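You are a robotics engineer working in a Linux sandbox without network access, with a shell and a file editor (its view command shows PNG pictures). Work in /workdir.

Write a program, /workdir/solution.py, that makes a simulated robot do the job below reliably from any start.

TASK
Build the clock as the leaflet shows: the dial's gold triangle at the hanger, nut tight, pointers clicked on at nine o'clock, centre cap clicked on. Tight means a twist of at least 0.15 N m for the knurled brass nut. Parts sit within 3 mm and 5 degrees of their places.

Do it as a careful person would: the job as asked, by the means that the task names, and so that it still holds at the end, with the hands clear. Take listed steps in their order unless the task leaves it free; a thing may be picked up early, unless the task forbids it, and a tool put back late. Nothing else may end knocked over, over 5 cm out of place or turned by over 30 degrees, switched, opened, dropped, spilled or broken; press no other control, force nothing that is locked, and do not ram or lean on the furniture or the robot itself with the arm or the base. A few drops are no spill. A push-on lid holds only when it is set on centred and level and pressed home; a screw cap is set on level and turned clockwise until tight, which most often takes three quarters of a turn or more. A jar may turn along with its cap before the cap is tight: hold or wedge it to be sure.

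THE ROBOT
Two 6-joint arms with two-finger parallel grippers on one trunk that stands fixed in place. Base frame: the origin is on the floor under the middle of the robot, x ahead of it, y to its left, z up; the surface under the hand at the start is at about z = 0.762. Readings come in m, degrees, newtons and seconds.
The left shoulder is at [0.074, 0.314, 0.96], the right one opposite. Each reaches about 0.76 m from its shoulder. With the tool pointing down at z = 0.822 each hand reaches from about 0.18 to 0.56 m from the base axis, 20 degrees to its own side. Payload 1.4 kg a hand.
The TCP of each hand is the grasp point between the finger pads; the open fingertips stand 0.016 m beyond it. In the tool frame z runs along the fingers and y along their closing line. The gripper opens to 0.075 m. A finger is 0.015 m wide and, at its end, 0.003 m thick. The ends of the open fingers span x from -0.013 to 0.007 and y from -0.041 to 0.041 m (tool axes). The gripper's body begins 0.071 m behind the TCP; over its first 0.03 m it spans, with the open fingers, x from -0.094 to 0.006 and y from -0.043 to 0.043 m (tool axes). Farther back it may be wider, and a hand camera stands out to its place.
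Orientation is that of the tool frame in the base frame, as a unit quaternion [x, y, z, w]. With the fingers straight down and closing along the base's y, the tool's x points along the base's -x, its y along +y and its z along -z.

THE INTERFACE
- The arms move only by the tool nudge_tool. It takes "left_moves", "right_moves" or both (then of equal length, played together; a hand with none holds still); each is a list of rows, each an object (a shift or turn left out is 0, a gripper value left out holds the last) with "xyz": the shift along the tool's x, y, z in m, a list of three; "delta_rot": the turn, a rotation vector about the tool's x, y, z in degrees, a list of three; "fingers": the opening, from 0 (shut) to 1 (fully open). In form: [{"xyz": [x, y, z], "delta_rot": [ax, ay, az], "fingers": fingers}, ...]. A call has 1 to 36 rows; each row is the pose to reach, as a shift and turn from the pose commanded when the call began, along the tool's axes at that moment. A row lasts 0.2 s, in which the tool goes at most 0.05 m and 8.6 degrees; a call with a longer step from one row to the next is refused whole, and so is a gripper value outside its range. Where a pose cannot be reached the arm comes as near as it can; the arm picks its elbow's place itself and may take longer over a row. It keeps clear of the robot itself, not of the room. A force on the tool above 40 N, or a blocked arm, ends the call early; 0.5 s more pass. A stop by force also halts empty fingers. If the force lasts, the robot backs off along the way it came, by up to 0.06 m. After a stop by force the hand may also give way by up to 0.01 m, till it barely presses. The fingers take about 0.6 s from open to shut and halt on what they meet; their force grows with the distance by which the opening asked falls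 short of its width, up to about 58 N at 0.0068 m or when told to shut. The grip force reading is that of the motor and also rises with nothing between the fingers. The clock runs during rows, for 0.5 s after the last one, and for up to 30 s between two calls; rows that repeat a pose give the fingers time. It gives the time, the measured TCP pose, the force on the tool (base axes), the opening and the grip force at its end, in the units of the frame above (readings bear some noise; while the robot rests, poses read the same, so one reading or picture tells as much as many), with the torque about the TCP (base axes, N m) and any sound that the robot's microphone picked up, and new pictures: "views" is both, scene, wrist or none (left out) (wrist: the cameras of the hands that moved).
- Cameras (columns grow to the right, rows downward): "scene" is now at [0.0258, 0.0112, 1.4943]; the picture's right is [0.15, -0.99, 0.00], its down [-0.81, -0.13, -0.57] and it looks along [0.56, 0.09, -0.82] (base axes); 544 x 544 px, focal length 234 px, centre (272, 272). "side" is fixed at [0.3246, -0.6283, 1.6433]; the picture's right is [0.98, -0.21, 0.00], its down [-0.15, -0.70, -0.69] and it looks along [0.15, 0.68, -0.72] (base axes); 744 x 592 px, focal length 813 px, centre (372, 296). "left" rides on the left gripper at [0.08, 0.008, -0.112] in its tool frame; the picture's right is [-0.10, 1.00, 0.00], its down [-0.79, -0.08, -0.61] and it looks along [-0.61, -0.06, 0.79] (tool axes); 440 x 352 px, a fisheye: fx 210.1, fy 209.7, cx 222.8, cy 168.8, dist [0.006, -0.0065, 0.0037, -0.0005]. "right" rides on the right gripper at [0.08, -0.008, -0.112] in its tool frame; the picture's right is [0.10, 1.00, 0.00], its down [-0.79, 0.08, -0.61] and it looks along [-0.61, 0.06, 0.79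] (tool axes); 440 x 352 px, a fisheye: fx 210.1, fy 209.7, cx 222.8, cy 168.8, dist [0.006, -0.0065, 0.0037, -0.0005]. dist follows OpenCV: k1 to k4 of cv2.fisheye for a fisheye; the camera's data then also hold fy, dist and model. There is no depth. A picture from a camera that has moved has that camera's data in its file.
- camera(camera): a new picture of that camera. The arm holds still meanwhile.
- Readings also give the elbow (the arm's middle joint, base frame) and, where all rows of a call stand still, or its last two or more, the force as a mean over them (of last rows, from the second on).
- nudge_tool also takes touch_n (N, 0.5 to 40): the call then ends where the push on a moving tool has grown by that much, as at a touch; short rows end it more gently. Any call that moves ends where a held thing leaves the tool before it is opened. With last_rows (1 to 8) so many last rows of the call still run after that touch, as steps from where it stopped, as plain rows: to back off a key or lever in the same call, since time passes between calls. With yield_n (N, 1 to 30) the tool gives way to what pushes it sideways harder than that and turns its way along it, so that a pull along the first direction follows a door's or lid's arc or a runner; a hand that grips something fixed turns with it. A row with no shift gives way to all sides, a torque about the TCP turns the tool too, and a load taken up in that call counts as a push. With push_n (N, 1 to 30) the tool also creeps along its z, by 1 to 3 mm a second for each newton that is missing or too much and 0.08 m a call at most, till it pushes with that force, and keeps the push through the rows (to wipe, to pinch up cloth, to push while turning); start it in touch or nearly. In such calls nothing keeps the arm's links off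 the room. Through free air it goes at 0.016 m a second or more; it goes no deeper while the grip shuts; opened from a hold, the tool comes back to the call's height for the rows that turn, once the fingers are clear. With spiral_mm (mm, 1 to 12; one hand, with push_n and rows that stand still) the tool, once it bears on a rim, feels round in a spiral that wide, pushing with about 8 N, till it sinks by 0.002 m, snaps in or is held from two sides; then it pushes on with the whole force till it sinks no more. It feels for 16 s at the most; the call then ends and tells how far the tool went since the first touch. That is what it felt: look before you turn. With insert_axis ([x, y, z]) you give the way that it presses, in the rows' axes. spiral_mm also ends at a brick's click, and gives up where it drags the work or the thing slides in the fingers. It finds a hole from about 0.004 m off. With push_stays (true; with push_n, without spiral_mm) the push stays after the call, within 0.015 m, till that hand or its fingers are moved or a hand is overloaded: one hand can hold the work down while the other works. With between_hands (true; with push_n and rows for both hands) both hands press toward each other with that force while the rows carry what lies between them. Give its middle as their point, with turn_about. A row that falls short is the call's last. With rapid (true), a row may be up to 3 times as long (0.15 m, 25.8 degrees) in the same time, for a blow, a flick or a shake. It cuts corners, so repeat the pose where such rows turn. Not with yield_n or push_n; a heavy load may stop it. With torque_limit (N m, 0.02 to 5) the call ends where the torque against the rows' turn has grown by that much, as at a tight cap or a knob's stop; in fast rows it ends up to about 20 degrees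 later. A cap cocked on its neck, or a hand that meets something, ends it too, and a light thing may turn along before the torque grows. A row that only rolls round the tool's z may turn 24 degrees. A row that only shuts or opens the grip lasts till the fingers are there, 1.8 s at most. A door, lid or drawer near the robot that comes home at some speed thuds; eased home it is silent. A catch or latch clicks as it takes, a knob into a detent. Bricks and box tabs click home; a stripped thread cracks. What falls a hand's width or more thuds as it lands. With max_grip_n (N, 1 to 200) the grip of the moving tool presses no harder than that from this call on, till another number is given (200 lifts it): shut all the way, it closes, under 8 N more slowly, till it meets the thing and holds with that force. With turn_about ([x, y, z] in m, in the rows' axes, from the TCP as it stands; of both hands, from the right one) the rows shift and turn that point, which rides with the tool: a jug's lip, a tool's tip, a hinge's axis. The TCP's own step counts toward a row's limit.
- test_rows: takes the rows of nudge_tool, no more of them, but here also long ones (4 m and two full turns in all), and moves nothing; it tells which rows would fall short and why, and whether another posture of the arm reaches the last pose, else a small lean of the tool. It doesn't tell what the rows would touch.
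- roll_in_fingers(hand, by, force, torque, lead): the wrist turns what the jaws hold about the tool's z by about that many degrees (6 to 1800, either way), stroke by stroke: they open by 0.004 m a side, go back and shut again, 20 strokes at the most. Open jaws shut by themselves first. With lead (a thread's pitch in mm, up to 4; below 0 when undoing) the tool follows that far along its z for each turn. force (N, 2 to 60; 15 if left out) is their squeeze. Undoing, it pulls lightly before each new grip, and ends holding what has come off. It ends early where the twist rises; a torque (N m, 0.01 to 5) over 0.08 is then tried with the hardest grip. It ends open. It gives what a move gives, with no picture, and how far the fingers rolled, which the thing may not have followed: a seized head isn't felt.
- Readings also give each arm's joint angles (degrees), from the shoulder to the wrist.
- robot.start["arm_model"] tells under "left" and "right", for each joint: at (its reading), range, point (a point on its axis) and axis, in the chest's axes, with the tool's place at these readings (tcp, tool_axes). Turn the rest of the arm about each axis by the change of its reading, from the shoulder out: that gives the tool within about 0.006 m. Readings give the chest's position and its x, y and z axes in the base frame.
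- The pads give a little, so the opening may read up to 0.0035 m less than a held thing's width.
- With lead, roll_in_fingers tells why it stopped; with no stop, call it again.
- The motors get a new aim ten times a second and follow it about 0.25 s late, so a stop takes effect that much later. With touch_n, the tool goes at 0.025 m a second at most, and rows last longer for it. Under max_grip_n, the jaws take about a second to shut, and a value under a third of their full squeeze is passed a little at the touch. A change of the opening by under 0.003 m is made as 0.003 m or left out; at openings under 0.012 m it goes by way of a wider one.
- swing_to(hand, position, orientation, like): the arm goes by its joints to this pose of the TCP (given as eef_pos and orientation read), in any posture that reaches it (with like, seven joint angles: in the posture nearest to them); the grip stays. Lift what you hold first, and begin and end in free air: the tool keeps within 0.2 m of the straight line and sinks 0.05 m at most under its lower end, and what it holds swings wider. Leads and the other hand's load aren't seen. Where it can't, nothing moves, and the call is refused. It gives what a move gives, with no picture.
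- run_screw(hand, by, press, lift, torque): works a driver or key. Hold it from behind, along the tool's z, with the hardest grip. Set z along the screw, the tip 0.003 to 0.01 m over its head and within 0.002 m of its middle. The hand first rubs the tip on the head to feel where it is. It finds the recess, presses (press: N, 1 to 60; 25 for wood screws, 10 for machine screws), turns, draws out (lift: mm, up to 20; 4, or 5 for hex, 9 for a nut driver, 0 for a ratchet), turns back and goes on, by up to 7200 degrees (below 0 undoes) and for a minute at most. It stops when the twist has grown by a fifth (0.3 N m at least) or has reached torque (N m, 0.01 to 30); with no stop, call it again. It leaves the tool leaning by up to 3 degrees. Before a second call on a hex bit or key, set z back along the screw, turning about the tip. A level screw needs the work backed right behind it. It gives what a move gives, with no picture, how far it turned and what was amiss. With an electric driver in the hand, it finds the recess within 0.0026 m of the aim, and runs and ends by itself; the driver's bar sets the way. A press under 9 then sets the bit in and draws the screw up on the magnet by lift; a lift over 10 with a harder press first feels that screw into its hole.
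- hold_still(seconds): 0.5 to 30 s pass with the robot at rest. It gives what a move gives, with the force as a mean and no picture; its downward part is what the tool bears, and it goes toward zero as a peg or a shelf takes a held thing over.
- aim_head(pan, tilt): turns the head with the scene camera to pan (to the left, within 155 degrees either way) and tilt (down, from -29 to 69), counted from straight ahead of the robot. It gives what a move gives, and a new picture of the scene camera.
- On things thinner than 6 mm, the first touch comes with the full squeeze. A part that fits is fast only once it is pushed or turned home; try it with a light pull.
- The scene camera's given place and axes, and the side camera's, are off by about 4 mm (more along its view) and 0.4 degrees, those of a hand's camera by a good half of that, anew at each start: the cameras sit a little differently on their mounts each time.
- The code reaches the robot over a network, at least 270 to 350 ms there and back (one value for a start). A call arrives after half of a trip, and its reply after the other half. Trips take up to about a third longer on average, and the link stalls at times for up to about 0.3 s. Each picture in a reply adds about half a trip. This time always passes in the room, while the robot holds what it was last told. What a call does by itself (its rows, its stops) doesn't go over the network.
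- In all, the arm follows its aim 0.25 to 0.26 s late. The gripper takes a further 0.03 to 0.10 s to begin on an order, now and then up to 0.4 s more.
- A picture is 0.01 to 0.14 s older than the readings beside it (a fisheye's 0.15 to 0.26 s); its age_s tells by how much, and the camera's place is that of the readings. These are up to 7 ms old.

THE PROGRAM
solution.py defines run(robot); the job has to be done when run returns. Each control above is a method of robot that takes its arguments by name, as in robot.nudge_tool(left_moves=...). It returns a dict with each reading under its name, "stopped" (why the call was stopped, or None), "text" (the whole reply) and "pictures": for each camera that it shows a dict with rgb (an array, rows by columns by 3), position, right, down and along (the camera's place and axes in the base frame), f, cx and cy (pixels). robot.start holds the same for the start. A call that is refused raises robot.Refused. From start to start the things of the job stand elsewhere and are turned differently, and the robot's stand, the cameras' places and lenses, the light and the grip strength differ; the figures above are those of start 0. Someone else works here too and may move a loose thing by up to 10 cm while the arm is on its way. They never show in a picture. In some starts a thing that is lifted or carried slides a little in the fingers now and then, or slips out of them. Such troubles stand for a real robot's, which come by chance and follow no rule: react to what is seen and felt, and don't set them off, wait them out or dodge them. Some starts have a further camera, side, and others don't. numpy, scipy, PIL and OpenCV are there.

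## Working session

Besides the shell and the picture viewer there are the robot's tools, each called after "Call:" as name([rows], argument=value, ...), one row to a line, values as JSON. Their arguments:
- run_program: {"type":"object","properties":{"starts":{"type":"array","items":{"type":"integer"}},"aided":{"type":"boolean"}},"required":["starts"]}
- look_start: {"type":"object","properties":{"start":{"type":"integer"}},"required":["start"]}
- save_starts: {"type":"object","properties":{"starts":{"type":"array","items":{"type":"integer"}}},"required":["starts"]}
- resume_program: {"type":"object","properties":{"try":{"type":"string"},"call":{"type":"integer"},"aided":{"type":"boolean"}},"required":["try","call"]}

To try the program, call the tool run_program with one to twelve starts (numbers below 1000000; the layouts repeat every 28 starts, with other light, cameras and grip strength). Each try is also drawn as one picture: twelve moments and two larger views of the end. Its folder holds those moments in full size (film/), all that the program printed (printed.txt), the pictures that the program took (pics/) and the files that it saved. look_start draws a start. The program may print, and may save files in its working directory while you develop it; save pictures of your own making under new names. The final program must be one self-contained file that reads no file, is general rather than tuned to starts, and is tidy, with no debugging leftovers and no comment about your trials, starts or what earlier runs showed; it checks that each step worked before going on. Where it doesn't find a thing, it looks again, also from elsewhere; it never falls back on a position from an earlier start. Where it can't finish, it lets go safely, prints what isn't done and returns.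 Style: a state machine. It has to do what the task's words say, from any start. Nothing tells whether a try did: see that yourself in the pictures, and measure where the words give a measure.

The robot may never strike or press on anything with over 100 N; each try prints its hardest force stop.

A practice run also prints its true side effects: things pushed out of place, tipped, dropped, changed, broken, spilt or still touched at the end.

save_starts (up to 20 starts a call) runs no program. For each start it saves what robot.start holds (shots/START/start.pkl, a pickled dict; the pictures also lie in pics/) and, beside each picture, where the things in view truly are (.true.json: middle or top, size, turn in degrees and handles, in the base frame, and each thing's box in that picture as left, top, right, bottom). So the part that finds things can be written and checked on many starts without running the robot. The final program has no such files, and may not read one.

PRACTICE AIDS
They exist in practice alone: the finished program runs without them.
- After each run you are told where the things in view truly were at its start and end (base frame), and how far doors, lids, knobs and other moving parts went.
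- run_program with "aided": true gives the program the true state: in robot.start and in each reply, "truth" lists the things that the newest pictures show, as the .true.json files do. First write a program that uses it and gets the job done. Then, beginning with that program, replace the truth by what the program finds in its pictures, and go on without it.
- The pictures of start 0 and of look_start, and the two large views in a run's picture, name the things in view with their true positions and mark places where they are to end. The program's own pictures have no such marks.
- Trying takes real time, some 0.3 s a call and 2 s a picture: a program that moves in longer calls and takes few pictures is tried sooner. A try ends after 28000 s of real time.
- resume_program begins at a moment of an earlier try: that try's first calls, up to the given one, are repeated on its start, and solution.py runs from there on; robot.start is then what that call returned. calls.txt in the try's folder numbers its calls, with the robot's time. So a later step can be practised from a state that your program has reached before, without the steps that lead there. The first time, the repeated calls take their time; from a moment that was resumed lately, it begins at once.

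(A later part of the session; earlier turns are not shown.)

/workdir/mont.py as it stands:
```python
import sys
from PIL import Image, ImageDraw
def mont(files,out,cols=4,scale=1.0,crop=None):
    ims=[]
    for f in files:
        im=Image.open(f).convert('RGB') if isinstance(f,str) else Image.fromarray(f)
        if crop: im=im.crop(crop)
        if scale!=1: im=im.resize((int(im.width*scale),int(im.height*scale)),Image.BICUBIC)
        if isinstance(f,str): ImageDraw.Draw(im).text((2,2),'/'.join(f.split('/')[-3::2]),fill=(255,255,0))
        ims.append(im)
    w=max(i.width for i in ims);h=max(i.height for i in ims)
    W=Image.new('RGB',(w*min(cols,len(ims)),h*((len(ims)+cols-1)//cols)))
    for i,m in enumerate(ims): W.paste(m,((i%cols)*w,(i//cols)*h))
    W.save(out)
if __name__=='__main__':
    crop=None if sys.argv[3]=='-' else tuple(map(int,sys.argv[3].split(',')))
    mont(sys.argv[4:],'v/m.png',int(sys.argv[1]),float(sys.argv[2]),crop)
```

Call:
run_program(starts=[3], aided=true)

```text
start 3: the program ran to its end; ended at 1419 s after 1017 calls; force stops 0; side effects: ck dial is still touched; picture: runs/028_start3/film.png
truly, at the start (base frame, m): black rubber spacer middle [0.559, 0.249, 0.759], turned -98.0 degrees; poured clock dial middle [0.537, 0.383, 0.797], turned -28.0 degrees; brass washer middle [0.465, 0.262, 0.758], turned -98.0 degrees; knurled brass nut middle [0.588, -0.121, 0.761], turned -87.0 degrees; short hour pointer middle [0.595, -0.244, 0.76], turned -87.0 degrees; long minute pointer middle [0.506, -0.231, 0.76], turned -87.0 degrees; brass centre cap middle [0.494, -0.127, 0.762], turned -87.0 degrees; gold bottle lid middle [0.293, -0.601, 0.778], turned to 0.0 degrees (shut 0.0, open 150.0); gold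 bottle cap middle [0.293, -0.611, 0.778], turned 2.0 degrees; berry bottle lid middle [0.193, -0.605, 0.778], turned to 0.0 degrees (shut 0.0, open 150.0); berry bottle cap middle [0.194, -0.615, 0.778], turned 6.0 degrees; copper jar cap middle [0.14, -0.614, 0.787], turned 2.0 degrees; gold paint bottle middle [0.295, -0.655, 0.778], turned 2.0 degrees; berry paint bottle middle [0.199, -0.658, 0.778], turned 6.0 degrees; violet bottle lid middle [0.089, -0.605, 0.778], turned to 0.0 degrees (shut 0.0, open 150.0); violet bottle cap middle [0.09, -0.615, 0.778], turned 4.0 degrees
truly, at the end (base frame, m): black rubber spacer middle [0.53, 0.061, 0.82], turned -108.0 degrees; poured clock dial middle [0.53, 0.061, 0.825], turned -67.0 degrees; brass washer middle [0.53, 0.06, 0.829], turned -97.0 degrees; knurled brass nut middle [0.53, 0.06, 0.833], turned -109.0 degrees; short hour pointer middle [0.594, -0.244, 0.76], turned -86.0 degrees; long minute pointer middle [0.505, -0.232, 0.76], turned -86.0 degrees; brass centre cap middle [0.492, -0.127, 0.762], turned -86.0 degrees; clock movement middle [0.565, 0.06, 0.831], turned -90.0 degrees; movement holder middle [0.53, 0.06, 0.775], turned -90.0 degrees; clock leaflet middle [0.809, 0.025, 0.873], turned -102.0 degrees; hands board middle [0.541, -0.199, 0.751], turned -86.0 degrees; dial board middle [0.521, 0.345, 0.771], turned -98.0 degrees; gold bottle lid middle [0.293, -0.601, 0.778], turned to 0.0 degrees (shut 0.0, open 150.0); clean stir stick middle [0.577, -0.493, 0.839], turned -69.0 degrees; gold bottle cap middle [0.293, -0.611, 0.778], turned 2.0 degrees; berry bottle lid middle [0.193, -0.605, 0.778], turned to 0.0 degrees (shut 0.0, open 150.0)
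truly, parts that move: gold bottle lid turns from 0 (shut) to 150 (open) degrees: 0 at the start, 0 to 0 on the way, 0 at the end; berry bottle lid turns from 0 (shut) to 150 (open) degrees: 0 at the start, 0 to 0 on the way, 0 at the end; violet bottle lid turns from 0 (shut) to 150 (open) degrees: 0 at the start, 0 to 0 on the way, 0 at the end
8 120  90] 0.75
   + 980 taken 
      pulse 980 want [ 3.3 -0.   0.3] got [0.4 0.9 2.2] at [-6.2  0.5 15.7] kick [ 82 438 232 138 120  90] 0.71
   + 982 taken 
      pulse 982 want [ 2.9 -0.9  0.3] got [ 1.4 -2.   1.4] at [-4.8 -1.5 17.2] kick [ 82 438 232 126 120  90] 0.68
   + 984 taken 
      pulse 984 want [ 3.4  0.2 -2.2] got [-1.2  1.  -0.6] at [-6.1 -0.5 16.5] kick [ 79 438 232 126 126  90] 0.70
   + 986 taken 
      pulse 986 want [ 3.2 -0.1 -1.6] got [-0.5  0.1 -0.8] at [-6.6 -0.4 15.7] kick [ 79 438 232 126 129  90] 0.71
   + 988 taken 
      pulse 988 want [ 3.3 -0.   0.3] got [0.1 0.2 0.4] at [-6.5 -0.2 16.1] kick [ 84 438 232 126 129  90] 0.72
   + 990 taken 
      pulse 990 want [ 3.2 -0.2 -1.2] got [-0.1 -0.  -3.4] at [-6.6 -0.3 12.8] kick [ 84 438 232 126 121  90] 0.74
   + 992 taken 
      pulse 992 want [ 3.3 -0.1  1.3] got [0.1 0.  0. ] at [-6.6 -0.3 12.8] kick [ 88 450 232 126 121  90] 0.73
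   + 994 taken 
      pulse 994 want [ 3.2 -0.1  1.3] got [-0.  -0.1  0.1] at [-6.6 -0.3 12.9] kick [ 88 450 232 126 121  90] 0.73
   + 996 taken 
      pulse 996 want [ 3.3 -0.1  1.2] got [-0.1 -0.2 -0.3] at [-6.7 -0.5 12.6] kick [ 92 450 232 126 121  90] 0.74
   + 998 taken 
      pulse 998 want [3.3 0.1 1.5] got [ 3.  -0.4  5.6] at [-3.7 -0.9 18.2] kick [ 98 433 232 126 121  90] 0.69
   + 1000 taken 
      pulse 1000 want [ 2.7 -0.6 -3. ] got [-3.3 -0.3 -6. ] at [-7.  -1.2 12.2] kick [ 98 433 232 123 120  90] 0.75
   + 1002 taken 
      pulse 1002 want [3.7 0.8 1.9] got [4.  0.5 7.7] at [-3.  -0.7 19.9] kick [ 99 410 232 123 120  90] 0.70
   + 1004 taken 
      pulse 1004 want [ 1.9 -0.7 -3. ] got [-4.1 -0.6 -6.7] at [-7.  -1.3 13.2] kick [ 99 410 232 119 120  90] 0.75
   + 1006 taken 
      pulse 1006 want [3.7 0.9 0.4] got [0.4 0.9 1.4] at [-6.7 -0.4 14.6] kick [100 410 232 119 120  90] 0.73
   + 1008 taken 
      pulse 1008 want [3.3 0.  0.3] got [0.2 0.3 0.4] at [-6.4 -0.1 15. ] kick [ 99 410 232 119 120  90] 0.73
   + 1010 taken 
      pulse 1010 want [ 3.1 -0.3  0.3] got [-0.1  0.  -2.4] at [-6.5 -0.  12.6] kick [ 99 410 232 119 120  90] 0.72
   + 1012 taken 
      pulse 1012 want [ 3.1 -0.3  1.5] got [-0.  -0.   2.3] at [-6.5 -0.1 14.8] kick [ 99 405 232 119 120  90] 0.71
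   servo False 20 err [ 1.5 -5.9 -0.3]
   stroke 1014 torque -0.04 -> 0.11 F [-4.7  1.   0. ] open 24.2
   + 1015 taken 
   sight 1015 l clock 0.65 n240 jump [ 6.3 -1.3  5.4 -1.2 -0.9  0.8]
tighten (nut): the nut does not come tight
END call 1017 pics 463 real 3788 cpu 67
```

```bash
cd /workdir; grep -v "taken" runs/028_start3/printed.txt | grep -v pulse | cut -c1-150 | head -170
```

```text
== survey_spacer call 0 pics 0 t 0 real 0
== calibrate_spacer call 1 pics 1 t 1.4 real 3
== fetch_spacer call 9 pics 3 t 22.9 real 20
   plan [ 26.   -6.3 -27.4]
   sight 11 l dial  0.91 n156 jump [ -7.8 -12.8  11.4   5.4  -3.    2.7]
   plan [ 26.   -5.7 -27.4]
   sight 13 l dial  0.86 n238 jump [-3.6  5.1 -3.7 -1.2 -1.7 -1. ]
   sight 15 l dial  0.82 n274 jump [-0.2  0.5 -0.4 -0.4  0.1 -0. ]
   sight 17 l dial  0.84 n275 jump [-0.   0.3 -0.3 -0.5  0.1 -0.2]
   servo True 5 err [-0.2 -0.1 -0. ]
   measure 31 spacer 1.00 n49 d [ 0.  -0.1  0.1  0.3  2.5 -0.1] at [ 43.2 193.5 -42.7] hd -6.3 sl 3.6
      T ubber spacer [555. 249. 778.] yaw -98.0 tilt 1 [0.776, 0.781]
== thread_spacer call 31 pics 14 t 53.2 real 54
   sight 34 l clock 0.95 n228 jump [-15.7  -4.4   1.8   0.2  -0.2  -1.4]
   measure 34 spacer 1.00 n48 d [ 0.1  0.1 -0.  -0.3 -0.1 -0.1] at [-16.4  -3.2  81.9] hd -29.4 sl 1.9
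      T ubber spacer [515.  56. 901.] yaw -119.0 tilt 1 [0.899, 0.904]
   sight 36 l clock 0.96 n268 jump [-0.3  1.2 -1.  -0.1  0.1 -0.3]
   sight 38 l clock 0.96 n280 jump [-0.  -0.8 -1.2  0.1  0.2  0.1]
   measure 38 spacer 1.00 n48 d [ 0.   0.   0.   0.6 -0.4  0. ] at [ 1.3 -0.5 47.7] hd -29.0 sl 2.4
      T ubber spacer [532.  59. 867.] yaw -119.0 tilt 1 [0.865, 0.869]
   lowered 26 [-0.7  0.4  3.6] hd -29.0
== release_spacer call 90 pics 43 t 119.1 real 178
   sight 94 l clock 0.96 n288 jump [-1.7 -2.  -0.1  0.1  0.  -0.2]
   measure 94 spacer 0.00 n0 d [ 0. -0.  0.  0. -0.  0.] at [ 0. -0.  0.] hd -29.0 sl 0.0
      T ubber spacer [530.  60. 820.] yaw -119.0 tilt 0 [0.818, 0.822]
spacer: done
== fetch_dial_dial call 94 pics 44 t 125.0 real 185
   sight 97 l dial  0.65 n181 jump [-14.6  -3.1   6.3   0.1  -0.4   0.3]
   sight 99 l dial  0.57 n208 jump [-2.  -4.1  0.  -0.   1.3 -0.8]
   sight 101 l dial  0.77 n225 jump [-3.1  7.1 -9.3  0.6 -2.4  1.8]
   sight 103 l dial  0.68 n220 jump [ 4.3 -1.2  2.5  1.   0.1  0.8]
== watch_dial call 111 pics 48 t 158.0 real 221
   sight 113 r clock 0.93 n182 jump [ 14.6 -15.2 -16.2  -3.9   4.3  -1.1]
   sight 114 r clock 0.94 n196 jump [ 0.3 -0.   0.1 -0.   0.   0.2]
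== thread_dial_dial call 114 pics 50 t 162.7 real 231
   measure 116 dial 0.85 n93 d [-1.  -0.6  1.   0.3  0.3 -0.1] at [-0.1 14.7 66.3] hd 5.4 sl 3.9
      T d clock dial [529.  73. 889.] yaw -85.0 tilt 3 [0.88, 0.897]
      T dial board [521. 345. 771.] yaw -98.0 tilt 0 [0.74, 0.802]
   measure 118 dial 0.78 n112 d [-1.  -0.6  2.4  0.9 -0.3 -0.6] at [-0.7  1.2 54.9] hd 4.9 sl 2.9
      T d clock dial [528.  60. 877.] yaw -85.0 tilt 3 [0.869, 0.885]
      T dial board [521. 345. 771.] yaw -98.0 tilt 0 [0.74, 0.802]
   measure 120 dial 0.74 n112 d [-0.1 -0.1  2.4  1.3 -1.  -0.2] at [-0.9  1.6 47.7] hd 5.0 sl 2.8
      T d clock dial [528.  60. 869.] yaw -85.0 tilt 3 [0.861, 0.877]
      T dial board [521. 345. 771.] yaw -98.0 tilt 0 [0.74, 0.802]
   lowered 9 [1.1 0.9 6.4] hd 8.2
   measure 143 dial 0.73 n131 d [ 0.5  0.3  0.6 -0.6 -2.  -0.7] at [1.2 1.2 3.2] hd 7.1 sl 0.1
      T d clock dial [529.  60. 825.] yaw -83.0 tilt 0 [0.822, 0.828]
      T dial board [521. 345. 771.] yaw -98.0 tilt 0 [0.74, 0.802]
== turn_dial_dial call 143 pics 63 t 201.1 real 297
   sight 145 l clock 0.78 n134 jump [ 1.9 -1.4  6.1 -0.2  0.6 -1. ]
   sight 147 l clock 0.68 n72 jump [ 2.5 -5.8 -3.8 -0.5 -1.4  2.9]
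   measure 149 dial 0.78 n126 d [ 0.7  0.3  0.8  0.  -1.9 -0.6] at [1.4 1.3 3.4] hd 6.6 sl 0.1
      T d clock dial [530.  60. 825.] yaw -84.0 tilt 0 [0.822, 0.828]
      T dial board [521. 345. 771.] yaw -98.0 tilt 0 [0.74, 0.802]
   measure 151 dial 0.80 n125 d [ 0.4 -0.5  2.  -0.4 -2.4 -1. ] at [2.6 0.8 3.3] hd 1.1 sl 0.2
      T d clock dial [531.  59. 825.] yaw -89.0 tilt 0 [0.822, 0.828]
      T dial board [521. 345. 771.] yaw -98.0 tilt 0 [0.74, 0.802]
   measure 153 dial 0.80 n127 d [ 0.3 -0.8  2.1 -0.8 -2.5 -0.9] at [2.5 0.8 3.4] hd 0.6 sl 0.0
      T d clock dial [531.  59. 825.] yaw -90.0 tilt 0 [0.822, 0.828]
      T dial board [521. 345. 771.] yaw -98.0 tilt 0 [0.74, 0.802]
   measure 156 dial 0.81 n133 d [ 0.3 -0.7  2.2 -0.6 -2.4 -1.1] at [2.4 0.6 3.3] hd 0.4 sl 0.1
      T d clock dial [531.  59. 825.] yaw -90.0 tilt 0 [0.822, 0.828]
      T dial board [521. 345. 771.] yaw -98.0 tilt 0 [0.74, 0.802]
== turn_dial_dial call 156 pics 69 t 222.7 real 335
dial: done
== fetch_washer call 156 pics 69 t 222.7 real 335
   plan [ 26.   -6.5 -27.9]
   sight 159 l dial  1.00 n144 jump [ 5.8  4.2  0.4 -0.2  1.8 -3. ]
   plan [ 26.   -6.4 -27.9]
   sight 161 l dial  0.67 n249 jump [-2.   0.6  2.3 -0.8 -0.1  0.2]
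   sight 163 l dial  0.58 n255 jump [-0.2 -0.  -0.4 -0.   0.4  0.5]
   sight 165 l dial  0.83 n249 jump [ 0.1 -1.6 -0.3  0.2  0.  -1.4]
   servo True 5 err [ 0.8 -0.4  0.3]
   measure 179 washer 1.00 n29 d [ 0.1  0.4  0.2 -0.   4.4 -0. ] at [-63.5 202.5 -33.8] hd -7.5 sl 4.9
      T brass washer [463. 261. 787.] yaw -95.0 tilt 1 [0.786, 0.788]
== thread_washer call 179 pics 80 t 257.5 real 372
   sight 182 l clock 0.75 n177 jump [-4.7  0.2 -0.2  1.  -0.9  0.3]
   measure 182 washer 1.00 n32 d [-0.2 -0.3 -0.7 -3.3 -2.6  0.1] at [-4.8  1.5 83.4] hd -28.0 sl 1.3
      T brass washer [525.  61. 903.] yaw -116.0 tilt 4 [0.901, 0.904]
   sight 184 l clock 0.79 n194 jump [ 0.3 -0.3 -0.6  0.  -0.  -0.2]
   sight 186 l clock 0.70 n209 jump [0.1 0.  0.2 0.1 0.1 0.1]
   measure 186 washer 1.00 n32 d [-0.  -0.  -0.  -0.2  0.7 -0.3] at [-0.9 -2.1 49.4] hd -28.8 sl 2.5
      T brass washer [529.  58. 869.] yaw -117.0 tilt 4 [0.867, 0.871]
   measure 186 SHAFT 0.66 n41 d [ 0.   0.2 -0.2 -0.  -0.   0. ] at [ 0.   0.2 -0.2] hd 0.0 sl 0.0
   sight 252 l clock 0.60 n217 jump [-0.6 -2.2 -0.1  0.  -0.1 -0.2]
   lowered 33 [ 0.  -0.3 14.6] hd -28.6
== release_washer call 252 pics 116 t 339.2 real 535
   sight 256 l clock 0.70 n243 jump [ 0.4  1.3  0.5  0.2 -0.   0.2]
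   measure 256 washer 1.00 n16 d [ 0.   0.1 -1.6 -0.   0.  -1.3] at [0.  0.1 8.4] hd -29.8 sl 0.0
      T brass washer [530.  60. 829.] yaw -116.0 tilt 0 [0.828, 0.83]
washer: done
== fetch_nut call 256 pics 117 t 345.5 real 543
   plan [32.  18.7 35.9]
   sight 260 r point 1.00 n155 jump [-5.9 18.7  3.8  0.   0.   2. ]
   plan [32.  16.9 36. ]
   sight 262 r point 0.98 n267 jump [-0.6 -0.1  1.4 -0.   0.  -0. ]
   sight 264 r point 0.99 n303 jump [ 0.6  0.1  0.9  0.  -0.   0. ]
   sight 266 r point 0.97 n322 jump [-1.1 -0.3 -1.2 -0.1  0.2 -0. ]
   servo True 3 err [ 0.5 -0.3  0.2]
   measure 276 nut 1.00 n38 d [-0.   0.1  0.1 -0.   0.3 -0.1] at [  54.  -186.5  -43.7] hd 2.8 sl 1.6
      T ed brass nut [ 584. -122.  778.] yaw -87.0 tilt 1 [0.773, 0.782]
      T nute pointer [ 505. -232.  760.] yaw -86.0 tilt 0 [0.757, 0.764]
== thread_nut call 276 pics 126 t 378.6 real 576
   sight 279 r clock 0.81 n188 jump [ 1.2  1.2  0.1 -0.2  0.   0.6]
   measure 279 nut 1.00 n37 d [-0.   0.   0.  -0.1  0.6 -0.1] at [ 0.7  1.1 78.5] hd 22.7 sl 0.2
      T ed brass nut [532.  62. 899.] yaw -67.0 tilt 1 [0.895, 0.903]
      T nute pointer [ 505. -232.  760.] yaw -86.0 tilt 0 [0.757, 0.764]
   sight 281 r clock 0.69 n224 jump [-0.3  1.1 -0.9  0.2 -0.2 -0.2]
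   sight 283 r clock 0.70 n222 jump [ 0.  -0.5 -0.8 -0.2  0.3  0.1]
   measure 283 nut 0.97 n34 d [ 0.1 -0.2 -0.1  0.4  0.8 -0.3] at [-1.5 -0.6 43.5] hd 22.3 sl 1.6
      T ed brass nut [530.  60. 865.] yaw -67.0 tilt 0 [0.86, 0.869]
      T nute pointer [ 505. -232.  760.] yaw -86.0 tilt 0 [0.757, 0.764]
   measure 283 SHAFT 0.91 n23 d [-0.1  0.2 -0.   0.  -0.  -0. ] at [-0.1  0.2 -0. ] hd -0.0 sl 0.0
   servo False 20 err [1.  0.8 6.9]
   lowered 53 [-0.8 -0.9 16.6] hd 22.2
== start_nut_nut call 389 pics 182 t 502.3 real 893
   stroke 390 torque -0.03 -> 0.04 F [-2.5 -2.3  2.2] open 23.2
== tighten_nut call 393 pics 182 t 510.2 real 912
   sweep left [ 30.   36.6 -93.4]
   sight 397 l clock 0.77 n194 jump [ 0.9  0.1  0.5 -0.2 -0.1  0. ]
   sight 399 l clock 0.72 n254 jump [-0.2 -0.1 -3.4  0.1  0.5  0. ]
   measure 399 SHAFT 0.48 n25 d [-0.1 -0.2  0.1  0.  -0.   0. ] at [-0.1 -0.2  0.1] hd 0.0 sl 0.0
   sight 401 l clock 0.79 n265 jump [-1.7 -1.4  1.5  0.1 -0.4  0.1]
   servo True 7 err [ 0.2 -0.8  0.6]
   stroke 417 torque -0.02 -> 0.07 F [-3.1 -0.4  1.2] open 24.2
   sight 418 l clock 0.69 n252 jump [ 0.1  3.6 -0.9 -0.3 -0.2  0.8]
   sight 422 l clock 0.75 n272 jump [ 4.6 -5.6  9.1 -0.6 -1.3 -1.2]
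   servo True 1 err [ 0.2  0.2 -0.6]
   stroke 426 torque -0.02 -> 0.05 F [-2.8  0.3  0.9] open 23.9
   sight 427 l clock 0.67 n250 jump [ 0.5  0.6 -0.5 -0.4 -0.4 -0.2]
   sight 431 l clock 0.74 n271 jump [ 8.4 -8.6 14.6 -1.1 -2.  -0. ]
   servo False 20 err [ 1.2 -3.9  3.2]
   stroke 473 torque -0.06 -> 0.06 F [-3.2  0.4  0.3] open 23.6
   sight 474 l clock 0.72 n251 jump [ 2.   1.3  0.2 -0.5 -0.4  0.9]
   sight 478 l clock 0.74 n264 jump [ 0.2 -3.4  4.4  0.2 -0.3 -0.6]
   servo True 8 err [ 0.2 -0.1 -0. ]
   stroke 496 torque 0.00 -> 0.03 F [-3.5  0.8 -0.2] open 23.6
   sight 497 l clock 0.72 n250 jump [ 3.5  2.   0.2 -0.3 -0.6  1.3]
   sight 501 l clock 0.75 n266 jump [-2.6 -0.9 -1.1  0.5  0.8 -0.5]
   servo True 12 err [ 0.6 -0.5  0.2]
   stroke 527 torque 0.00 -> 0.02 F [-4.1  0.3  1.7] open 23.6
   sight 528 l clock 0.70 n254 jump [ 1.   1.4  0.3 -0.6 -0.8  0.7]
   sight 532 l clock 0.71 n268 jump [ 4.1 -6.1  8.7 -0.5 -0.9 -3.5]
   servo True 1 err [ 1.2  0.3 -1.1]
   stroke 536 torque -0.02 -> 0.02 F [-1.8 -0.2  0.8] open 23.6
   sight 537 l clock 0.72 n249 jump [ 3.4  0.2  0.  -0.6 -0.7  1.1]
   sight 541 l clock 0.75 n273 jump [ 8.7 -9.7 17.8 -1.6 -2.3 -1.5]
   servo False 20 err [ 1.  -6.1  4.5]
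   stroke 583 torque -0.03 -> 0.05 F [-4.9  1.2 -0.8] open 23.6
   sight 584 l clock 0.73 n252 jump [10.7 -2.7 12.7 -1.5 -2.4  2.3]
   sight 588 l clock 0.61 n269 jump [ 4.7 -6.1  9.3 -0.6 -0.7 -0.3]
   servo True 13 err [ 0.4 -0.6 -0.4]
   stroke 616 torque -0.02 -> 0.07 F [-3.6 -0.3 -0.2] open 23.6
   sight 617 l clock 0.74 n254 jump [ 3.6 -0.2  0.6 -0.6 -0.3  0.7]
   sight 621 l clock 0.65 n265 jump [-3.3 -1.  -0.2  0.7  0.4 -0.2]
   sight 625 l clock 0.60 n264 jump [-0.4 -0.4  0.1 -0.1 -0.1 -0.1]
   servo True 12 err [-0.4 -0.1 -1.4]
   stroke 647 torque -0.02 -> 0.08 F [-2.7  0.1  0.4] open 23.6
   sight 648 l clock 0.74 n258 jump [ 2.9  2.9 -0.3 -0.7 -0.2  0.2]
   sight 652 l clock 0.64 n266 jump [-2.9 -0.8  1.   0.6  0.1 -0.1]
   servo True 6 err [ 0.5 -0.  -0.9]
   stroke 666 torque -0.04 -> 0.04 F [-2.8  1.5  0.5] open 23.6
   sight 667 l clock 0.73 n255 jump [ 1.8 -0.3  0.2 -0.7 -0.9  0.6]
   sight 671 l clock 0.64 n266 jump [-3.2 -1.5 -0.3  0.8  0.7 -2.1]
   servo True 4 err [-0.  -0.6  1.2]
   stroke 681 torque -0.01 -> 0.01 F [-3.2 -0.1  1.5] open 23.6
   sight 682 l clock 0.70 n254 jump [ 4.2  0.   2.1 -0.7 -0.9  0.2]
   sight 686 l clock 0.66 n262 jump [-1.5 -2.4  3.   0.1  0.  -0.9]
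   servo True 3 err [ 1.2 -0.8  0.3]
   stroke 694 torque 0.00 -> 0.07 F [-4.5  0.2  0.7] open 23.9
```

```bash
cd /workdir && grep -v "taken" runs/028_start3/printed.txt | grep -v pulse | cut -c1-120 | sed -n 171,215p; grep pulse runs/028_start3/printed.txt | sed -e 's/      pulse //' | cut -c1-130 | sed -n 1,78p
```

```text
   sight 695 l clock 0.67 n253 jump [ 3.7  1.8  0.6 -0.5 -0.8  0.5]
   sight 699 l clock 0.65 n268 jump [ 4.6 -6.3 13.3 -1.1 -1.7 -1.8]
   servo True 6 err [ 1.1 -0.2 -1.3]
   stroke 713 torque 0.01 -> 0.06 F [-3.8  0.1 -0.4] open 24.2
   sight 714 l clock 0.69 n259 jump [ 2.5 -0.2  0.8 -0.5 -0.3  0.4]
   sight 718 l clock 0.70 n266 jump [-1.7 -2.1  3.4  0.1 -0.4 -3.3]
   servo True 6 err [-0.7  0.8 -0.2]
   stroke 732 torque 0.01 -> 0.08 F [-4.3  0.2  0.5] open 23.6
   sight 733 l clock 0.67 n247 jump [ 4.8  1.9  1.  -0.6 -0.3  0.6]
   sight 737 l clock 0.61 n272 jump [  8.1 -11.   19.3  -2.5  -3.1  -1.8]
   servo False 20 err [-0.5 -4.   0.9]
   stroke 779 torque 0.00 -> 0.07 F [-2.7  0.8 -0.5] open 23.6
   sight 780 l clock 0.68 n260 jump [ 1.3  1.4 -5.   1.3  0.1 -0.3]
   sight 784 l clock 0.65 n271 jump [  8.3 -12.   22.7  -3.6  -2.4  -0.7]
   servo False 20 err [ 0.8 -5.6  2.3]
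   STOP 825 stopped in row 5 (left hand): the held thing left the tool; the commanded pose is now the measured one
   + 825 stopped in row 5 (left hand) the held thing left the tool; the commanded pose is now the measured one
   stroke 826 torque 0.02 -> 0.06 F [-3.6 -1.   0.5] open 4.7
   sight 827 l clock 0.61 n245 jump [ 2.5  2.  -2.4  1.  -0.2 -0.2]
   sight 831 l clock 0.65 n273 jump [ 5.6 -8.1 16.3 -2.7 -1.4 -2.9]
   servo False 20 err [ 1.6 -6.2  1.9]
   stroke 873 torque -0.05 -> 0.06 F [-2.9  0.2  1.5] open 23.6
   sight 874 l clock 0.71 n248 jump [ 3.3 -0.5  1.8 -0.2 -0.7  2. ]
   sight 878 l clock 0.68 n273 jump [  7.1 -10.8  21.6  -3.3  -2.5  -6.7]
   servo False 20 err [ 1.6 -5.9  2.3]
   stroke 920 torque -0.02 -> 0.09 F [-3.2 -0.1 -0.7] open 23.6
   sight 921 l clock 0.69 n242 jump [ 5.  -0.4  1.2  1.1 -0.7  1.7]
   sight 925 l clock 0.64 n270 jump [ 4.6 -9.4 16.9 -3.8 -1.5  0.4]
   servo False 20 err [ 1.5 -5.5  2.6]
   stroke 967 torque 0.02 -> 0.14 F [-3.2 -0.5  0.2] open 23.9
   sight 968 l clock 0.72 n236 jump [ 4.4  1.1  2.9 -0.6 -0.5  1.3]
   sight 972 l clock 0.68 n269 jump [-1.5 -3.4  3.8 -0.3 -0.5 -0.9]
   servo False 20 err [ 1.5 -5.9 -0.3]
   stroke 1014 torque -0.04 -> 0.11 F [-4.7  1.   0. ] open 24.2
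   sight 1015 l clock 0.65 n240 jump [ 6.3 -1.3  5.4 -1.2 -0.9  0.8]
tighten (nut): the nut does not come tight
END call 1017 pics 463 real 3788 cpu 67
19 want [-0.8 -1.2 -3. ] got [ 0.6 -1.2  0.1] kick [ 95 310 155  97 257 180] 0.82
21 want [-1.4  0.  -3. ] got [-1.6 -0.  -2.5] kick [ 95 310 155  97 257 172] 0.86
23 want [ 0.   0.  -1.9] got [ 0.4 -0.  -0.2] kick [ 95 310 159  97 271 172] 0.85
25 want [-0.2  0.  -1.7] got [ 0.2  0.  -0.8] kick [ 95 310 156  97 273 172] 0.84
27 want [-0.4  0.  -0.9] got [-0.4  0.  -1. ] kick [ 95 310 156  97 271 172] 0.86
40 want [-1.1 -0.2 -0.3] got [-2.1 -0.1 -0.9] at [-0.8  0.1 46.8] kick [ 95 310 156  97 271 151] 0.96
42 want [ 0.7 -0.1 -4. ] got [-0.3  0.1 -3.7] at [-1.1  0.1 43.1] kick [ 95 310 171  97 270 151] 0.97
44 want [ 0.9 -0.1 -4. ] got [ 0.4 -0.1 -2.9] at [-0.7  0.  40.2] kick [ 95 310 179  97 272 151] 0.97
46 want [ 0.6 -0.  -4. ] got [ 0.   0.2 -3. ] at [-0.7  0.2 37.2] kick [ 95 310 188  97 273 151] 0.96
48 want [ 0.6 -0.1 -4. ] got [ 0.9 -0.1 -0.8] at [ 0.2  0.1 36.4] kick [ 95 310 190  97 282 151] 0.96
50 want [-0.2 -0.1 -4. ] got [ 0.1 -0.  -1.8] at [ 0.3  0.1 34.6] kick [ 95 310 191  97 287 151] 0.96
52 want [-0.3 -0.1 -4. ] got [ 0.3  0.  -2.7] at [ 0.6  0.1 31.9] kick [ 95 310 184  97 289 151] 0.96
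54 want [-0.5 -0.1 -4. ] got [ 0.7 -0.  -1.8] at [ 1.3  0.1 30.1] kick [ 95 310 168  97 293 151] 0.92
56 want [-1.1 -0.1 -0.3] got [ 0.   0.1 -0.1] at [ 1.3  0.1 30. ] kick [ 95 310 168  97 293 172] 0.92
58 want [-1.1 -0.1 -0.3] got [-1.3  0.1 -0.3] at [ 0.   0.2 29.7] kick [ 95 310 168  97 293 165] 0.93
60 want [-0.  -0.2 -4. ] got [-0.2 -0.1 -3.5] at [-0.2  0.1 26.2] kick [ 95 310 171  97 292 165] 0.94
62 want [ 0.2 -0.1 -4. ] got [ 1.4 -0.  -0.7] at [ 1.2  0.1 25.4] kick [ 95 310 157  97 300 165] 0.92
64 want [-1.  -0.1 -0.2] got [-0.2  0.1 -0. ] at [ 1.   0.2 25.4] kick [ 95 310 157  97 300 175] 0.94
66 want [-0.8 -0.1 -0.2] got [-1.5 -0.1 -0.4] at [-0.5  0.1 25. ] kick [ 95 310 157  97 300 161] 0.96
68 want [ 0.4 -0.1  0.1] got [ 0.  0. -0.] at [-0.5  0.1 25. ] kick [ 95 310 168  97 300 161] 0.95
70 want [ 0.4 -0.1  0.1] got [0.2 0.  0.1] at [-0.2  0.1 25.1] kick [ 95 310 179  97 300 161] 0.95
72 want [ 0.2 -0.1 -4. ] got [ 1.8  0.  -1.1] at [ 1.5  0.1 23.9] kick [ 95 310 157  97 307 161] 0.94
74 want [-1.3 -0.1 -0.3] got [-1.   0.1 -0.2] at [ 0.5  0.2 23.8] kick [ 95 310 157  97 307 160] 0.95
76 want [-0.4 -0.2 -0.1] got [ 0.1 -0.  -0. ] at [ 0.5  0.2 23.8] kick [ 95 310 157  97 307 171] 0.94
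78 want [-0.5 -0.1 -0.1] got [-0.1 -0.  -0. ] at [ 0.4  0.2 23.7] kick [ 95 310 157  97 307 183] 0.94
80 want [-0.4 -0.1 -4. ] got [-0.1  0.  -2.5] at [ 0.4  0.2 21.3] kick [ 95 310 156  97 310 183] 0.96
82 want [-0.3 -0.1 -4. ] got [-0.8 -0.1 -4.3] at [-0.5  0.  17. ] kick [ 95 310 170  97 306 183] 0.96
84 want [ 0.4 -0.  -4. ] got [ 0.5 -0.  -2.7] at [ 0.   0.  14.3] kick [ 95 310 169  97 308 183] 0.97
86 want [-0. -0. -4.] got [ 0.3  0.1 -2.8] at [ 0.4  0.1 11.5] kick [ 95 310 164  97 309 183] 0.92
88 want [-0.3 -0.1 -4. ] got [-0.8 -0.1 -5.8] at [-0.4 -0.   5.7] kick [ 95 310 162  97 300 183] 0.95
90 want [ 0.4  0.  -1.7] got [-0.3  0.  -2.1] at [-0.8  0.   3.6] kick [ 95 310 170  97 297 183] 0.92
122 want [ 1.3 -0.9 -0.3] got [ 2.  -0.3 -1.2] at [ 0.4  0.8 46.5] kick [ 95 310 130  96 297 101] 0.77
124 want [-0.4 -0.7 -4. ] got [-1.4 -1.3 -8.7] at [-1.  -0.6 37.8] kick [ 95 310 130  94 275 112] 0.75
126 want [ 0.9  0.5 -4. ] got [ 0.5  0.6 -6.9] at [-0.5 -0.  30.9] kick [ 95 310 130  98 261  98] 0.73
128 want [ 0.4  0.  -4. ] got [ 1.  -0.3 -6.1] at [ 0.5 -0.3 24.8] kick [ 95 310 130  91 250  65] 0.75
130 want [-0.4  0.3  0.1] got [ 0.2  0.3 -0.1] at [ 0.7 -0.  24.7] kick [102 310 143  91 250  65] 0.77
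132 want [-0.6  0.   0.2] got [-0.4  0.  -0. ] at [ 0.3  0.  24.7] kick [102 310 146  91 250  65] 0.75
134 want [-0.3 -0.  -4. ] got [ 0.4  0.8 -5.9] at [ 0.7  0.8 18.8] kick [102 310 146  91 240  65] 0.73
136 want [-0.6 -0.7 -4. ] got [-0.3 -0.1 -4.6] at [ 0.3  0.8 14.2] kick [102 310 146  97 235  65] 0.75
138 want [-0.3 -0.6 -4. ] got [ 0.2  0.6 -7.8] at [0.6 1.3 6.4] kick [102 310 146 105 218  65] 0.68
167 want [-0.8  0.3 -2.7] got [-0.1  1.7 -2. ] kick [ 86 310 160 105 218 183] 0.86
169 want [-0.7 -1.  -0.6] got [-0.  -1.  -1.9] kick [ 86 310 160 103 209 196] 0.81
171 want [-0.7  0.   0.9] got [-2.4  0.3  0.1] kick [ 86 311 160 103 209 163] 0.86
173 want [ 1.3 -0.3  0.8] got [ 1.1 -0.1  2.6] kick [ 86 300 179 108 209 163] 0.85
175 want [ 0.2 -0.2 -1.4] got [-0.3 -0.  -1.9] kick [ 86 300 180 108 205 163] 0.83
188 want [-0.1  2.1 -0. ] got [ 0.1  1.5 -0.2] at [ 0.2 -1.  49.2] kick [ 88 300 180 108 205 163] 0.72
190 want [-0.2  0.9 -4. ] got [2.8 0.  0.7] at [ 3.1 -1.  50. ] kick [ 97 300 136 108 225 163] 0.73
192 want [-2.6  0.8 -0.8] got [-0.3  0.7 -0.2] at [ 2.8 -0.3 49.8] kick [ 97 300 136 108 225 196] 0.71
194 want [-2.3  0.2 -0.7] got [-2.9  0.5 -0.8] at [-0.1  0.2 49. ] kick [ 94 300 136 108 225 177] 0.73
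196 want [ 0.1 -0.2 -4. ] got [ 0.4 -0.   0.2] at [ 0.3  0.2 49.1] kick [ 94 300 141 108 244 177] 0.73
198 want [-0.3 -0.1 -4. ] got [-0.4 -0.  -2.6] at [-0.   0.2 46.5] kick [ 94 300 153 108 247 177] 0.75
200 want [ 0.  -0.1 -4. ] got [ 1.5 -0.1  0.3] at [ 1.5  0.1 46.8] kick [ 94 300 137 108 266 177] 0.73
202 want [-1.2 -0.1 -0.3] got [-1.2 -0.  -0.3] at [ 0.2  0.1 46.5] kick [ 94 300 137 108 266 173] 0.76
204 want [-0.2 -0.1 -4. ] got [-0.4  0.  -2.6] at [-0.2  0.1 43.9] kick [ 94 300 150 108 269 173] 0.75
206 want [ 0.2 -0.1 -4. ] got [ 2.1 -0.1  0.5] at [ 1.9  0.  44.4] kick [ 94 300 126 108 289 173] 0.73
208 want [-1.6 -0.  -0.5] got [-1.5 -0.  -0.5] at [ 0.3 -0.  43.9] kick [ 94 300 126 108 289 168] 0.71
210 want [-0.3  0.  -4. ] got [-0.4 -0.1 -4.1] at [-0.1 -0.1 39.9] kick [ 94 300 127 108 286 168] 0.68
212 want [ 0.1  0.1 -4. ] got [-0.6 -0.1 -6.7] at [-0.6 -0.1 33.2] kick [ 94 300 126 108 273 168] 0.65
214 want [ 0.5  0.1 -4. ] got [ 0.1 -0.  -2.4] at [-0.5 -0.1 30.8] kick [ 94 300 135 108 276 168] 0.68
216 want [ 0.4  0.1 -4. ] got [-0.3  0.  -4.4] at [-0.8 -0.1 26.3] kick [ 94 300 143 108 272 168] 0.66
218 want [0.7 0.1 0.2] got [-0. -0.  0.] at [-0.9 -0.2 26.3] kick [ 94 300 158 108 272 168] 0.64
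220 want [0.7 0.2 0.2] got [ 1.  -0.   0.1] at [ 0.2 -0.2 26.4] kick [ 94 300 149 108 272 168] 0.67
222 want [-0.1  0.2 -4. ] got [ 1.  -0.1  0.2] at [ 1.1 -0.3 26.7] kick [ 94 300 144 108 291 168] 0.65
224 want [-0.9  0.2 -0.2] got [-0.6  0.  -0.3] at [ 0.5 -0.3 26.4] kick [ 99 300 144 108 291 170] 0.65
226 want [-0.4  0.2 -0.1] got [-0.   0.  -0.1] at [ 0.4 -0.3 26.4] kick [103 300 144 108 291 182] 0.67
228 want [-0.4  0.2 -0.1] got [-0.9  0.1 -0.1] at [-0.4 -0.2 26.3] kick [107 300 144 108 291 170] 0.63
230 want [0.4 0.2 0.1] got [ 0.1 -0.1 -0. ] at [-0.3 -0.3 26.2] kick [107 300 154 108 291 170] 0.65
232 want [ 0.2  0.2 -4. ] got [ 1.3  0.8 -2.6] at [ 1.   0.5 23.6] kick [102 300 136 108 293 170] 0.66
234 want [-0.8 -0.5 -0.2] got [-1.7 -0.7 -0.7] at [-0.8 -0.2 22.9] kick [102 300 136 105 293 152] 0.68
236 want [0.7 0.1 0.2] got [0.  0.  0.1] at [-0.7 -0.2 23.1] kick [102 300 150 105 293 152] 0.67
238 want [0.6 0.1 0.2] got [ 0.5 -0.   0.2] at [-0.3 -0.2 23.2] kick [102 300 151 105 293 152] 0.68
240 want [ 0.2  0.2 -4. ] got [ 1.2 -0.1 -2.3] at [ 0.9 -0.3 20.9] kick [102 300 136 105 295 152] 0.64
242 want [-0.8  0.3 -0.2] got [-0.1  0.  -0.1] at [ 0.8 -0.3 20.8] kick [107 300 136 105 295 169] 0.66
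244 want [-0.7  0.3 -0.2] got [-0.3  1.2 -0.1] at [ 0.6  0.9 20.7] kick [ 99 300 136 105 295 174] 0.63
246 want [-0.5 -0.7 -0.1] got [-0.1 -1.  -0.1] at [ 0.5 -0.1 20.6] kick [ 99 300 136 101 295 186] 0.63
248 want [-0.4  0.1 -0.1] got [-1.  -0.  -0.2] at [-0.5 -0.2 20.4] kick [ 99 300 136 101 295 174] 0.65
250 want [0.4 0.1 0.1] got [0.1 0.  0.1] at [-0.3 -0.1 20.5] kick [ 99 300 147 101 295 174] 0.66
252 want [ 0.3  0.1 -4. ] got [ 0.5 -0.1 -5.9] at [ 0.1 -0.2 14.6] kick [ 99 300 130 101 285 174] 0.59
```

```bash
cd /workdir && ls runs/028_start3 | grep -v '^d0\|^d1' | tr '\n' ' '; sed -n 425,434p runs/028_start3/calls.txt | cut -c1-250; cd runs/028_start3; python3 -c "
import sys; sys.path.insert(0,'/workdir')
from mont import mont
mont(['d0401_clock.jpg','d0427_clock.jpg','d0431_clock.jpg','d0541_clock.jpg','d0784_clock.jpg','d1015_clock.jpg'],'/workdir/v/m.png',3,.6)"; grep pulse printed.txt | sed -e 's/      pulse //' | cut -c1-130 | awk '$1>=403 && $1<=472'
```

```text
calls.txt film film.png j0000_survey_spacer.pkl j0001_calibrate_spacer.pkl j0009_fetch_spacer.pkl j0031_thread_spacer.pkl j0090_release_spacer.pkl j0094_fetch_dial_dial.pkl j0111_watch_dial.pkl j0114_thread_dial_dial.pkl j0143_turn_dial_dial.pkl j0156_fetch_washer.pkl j0156_turn_dial_dial.pkl j0179_thread_washer.pkl j0252_release_washer.pkl j0256_fetch_nut.pkl j0276_thread_nut.pkl j0389_start_nut_nut.pkl j0393_tighten_nut.pkl pics printed.txt solution.py 425 567.5 s nudge_tool
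426 574.7 s nudge_tool
427 575.1 s camera
428 576.6 s nudge_tool
429 578.1 s nudge_tool
430 583.4 s nudge_tool
431 583.8 s camera
432 585.6 s nudge_tool
433 586.0 s camera
434 587.8 s nudge_tool
403 want [-2.7  1.3 -3. ] got [ 0.3 -0.2  0.2] at [ 4.  -2.9 28. ] kick [109 300 130 101 300 211] 0.77
405 want [-2.7  1.3 -3. ] got [-2.2  1.2 -3.2] at [ 1.8 -1.7 24.8] kick [107 300 130 101 297 214] 0.75
407 want [-1.9  0.7 -3. ] got [-1.6  0.4 -2.7] at [ 0.1 -1.3 22.1] kick [108 300 130 101 295 212] 0.75
409 want [-0.3  0.1 -3. ] got [ 1.3 -0.1 -0.7] at [ 1.4 -1.4 21.4] kick [108 300 109 101 301 212] 0.74
411 want [-1.5  0.4 -2.5] got [-3.6  1.  -3.9] at [-2.2 -0.5 17.5] kick [105 300 109 101 295 176] 0.78
413 want [ 1.4 -0.6  0.2] got [ 0.4 -0.5  0.4] at [-1.8 -1.  17.8] kick [105 300 122 101 295 176] 0.79
415 want [ 0.8 -0.4  0.1] got [ 0.4 -0.1  0.1] at [-1.4 -1.1 17.9] kick [105 300 126 106 295 176] 0.79
424 want [-3.9 -1.3 -3. ] got [-8.9  0.4 -8.2] at [-0.5 -1.5 18.9] kick [105 300 126 114 276  94] 0.80
433 want [-3.9 -1.3 -3. ] got [-8.3  0.6 -9.7] at [ 7.2 -4.5 26.9] kick [105 300 126 127 251  90] 0.73
435 want [-2.7  1.2 -3. ] got [-1.   0.2 -1.4] at [ 6.1 -4.2 25.4] kick [114 300 126 127 254 107] 0.74
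437 want [-2.7  1.3 -3. ] got [-9.6  1.4 -6.3] at [-3.5 -2.9 19.1] kick [116 300 126 127 243  90] 0.80
439 want [2.4 1.4 0.3] got [-3.1  4.5 -1.3] at [-6.6  1.6 17.8] kick [ 92 300 166 127 243  90] 0.75
441 want [ 2.7 -1.3  0.3] got [ 0.3 -3.  -0.7] at [-6.3 -1.4 17.1] kick [ 92 300 197 110 243  90] 0.77
443 want [3.6 0.7 0.4] got [-0.5  0.6 -0.2] at [-6.8 -0.8 16.9] kick [ 94 300 232 110 243  90] 0.78
445 want [3.5 0.4 0.3] got [-0.9  0.3 -2.3] at [-7.7 -0.4 14.7] kick [ 97 300 232 110 243  90] 0.78
447 want [3.5 0.5 2.9] got [ 0.   0.1 -0.4] at [-7.7 -0.3 14.3] kick [105 317 232 110 243  90] 0.82
449 want [3.5 0.4 3. ] got [ 0.1  0.2 -0.2] at [-7.6 -0.1 14.1] kick [107 334 232 110 243  90] 0.77
451 want [3.4 0.1 3. ] got [ 0.  -0.  -0.1] at [-7.6 -0.1 14. ] kick [113 352 232 110 243  90] 0.81
453 want [3.4 0.1 3. ] got [0.5 1.  1. ] at [-7.   0.9 15. ] kick [107 356 232 110 243  90] 0.79
455 want [ 2.9 -0.9  2.6] got [-0.7 -1.9 -1.3] at [-7.8 -1.  13.6] kick [107 373 232  97 243  90] 0.80
457 want [3.8 1.  3. ] got [4.7 1.5 4.9] at [-3.1  0.4 18.6] kick [100 364 212  97 243  90] 0.79
459 want [ 2.4 -1.2  0.2] got [-3.9  0.1 -6.1] at [-7.   0.5 12.4] kick [100 364 232 101 243  90] 0.82
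461 want [ 3.  -0.6  3. ] got [-0.3 -0.1  0.3] at [-7.4  0.4 12.7] kick [100 381 232 107 243  90] 0.80
463 want [ 3.1 -0.4  3. ] got [0.  0.  0.5] at [-7.4  0.4 13.2] kick [100 387 232 107 243  90] 0.81
465 want [ 3.1 -0.4  3. ] got [ 5.  -0.7  9.1] at [-2.4 -0.3 22.3] kick [100 363 216 107 243  90] 0.78
467 want [ 1.5 -0.7 -3. ] got [-3.6 -0.3 -9.8] at [-6.  -0.6 12.5] kick [100 363 232 105 217  90] 0.79
469 want [ 3.3 -0.1  3. ] got [-0.   0.2  0.1] at [-6.  -0.5 12.6] kick [104 380 232 105 217  90] 0.79
471 want [ 3.2 -0.2  3. ] got [ 1.4 -0.2  2.2] at [-4.6 -0.6 14.8] kick [104 381 232 105 217  90] 0.80
```

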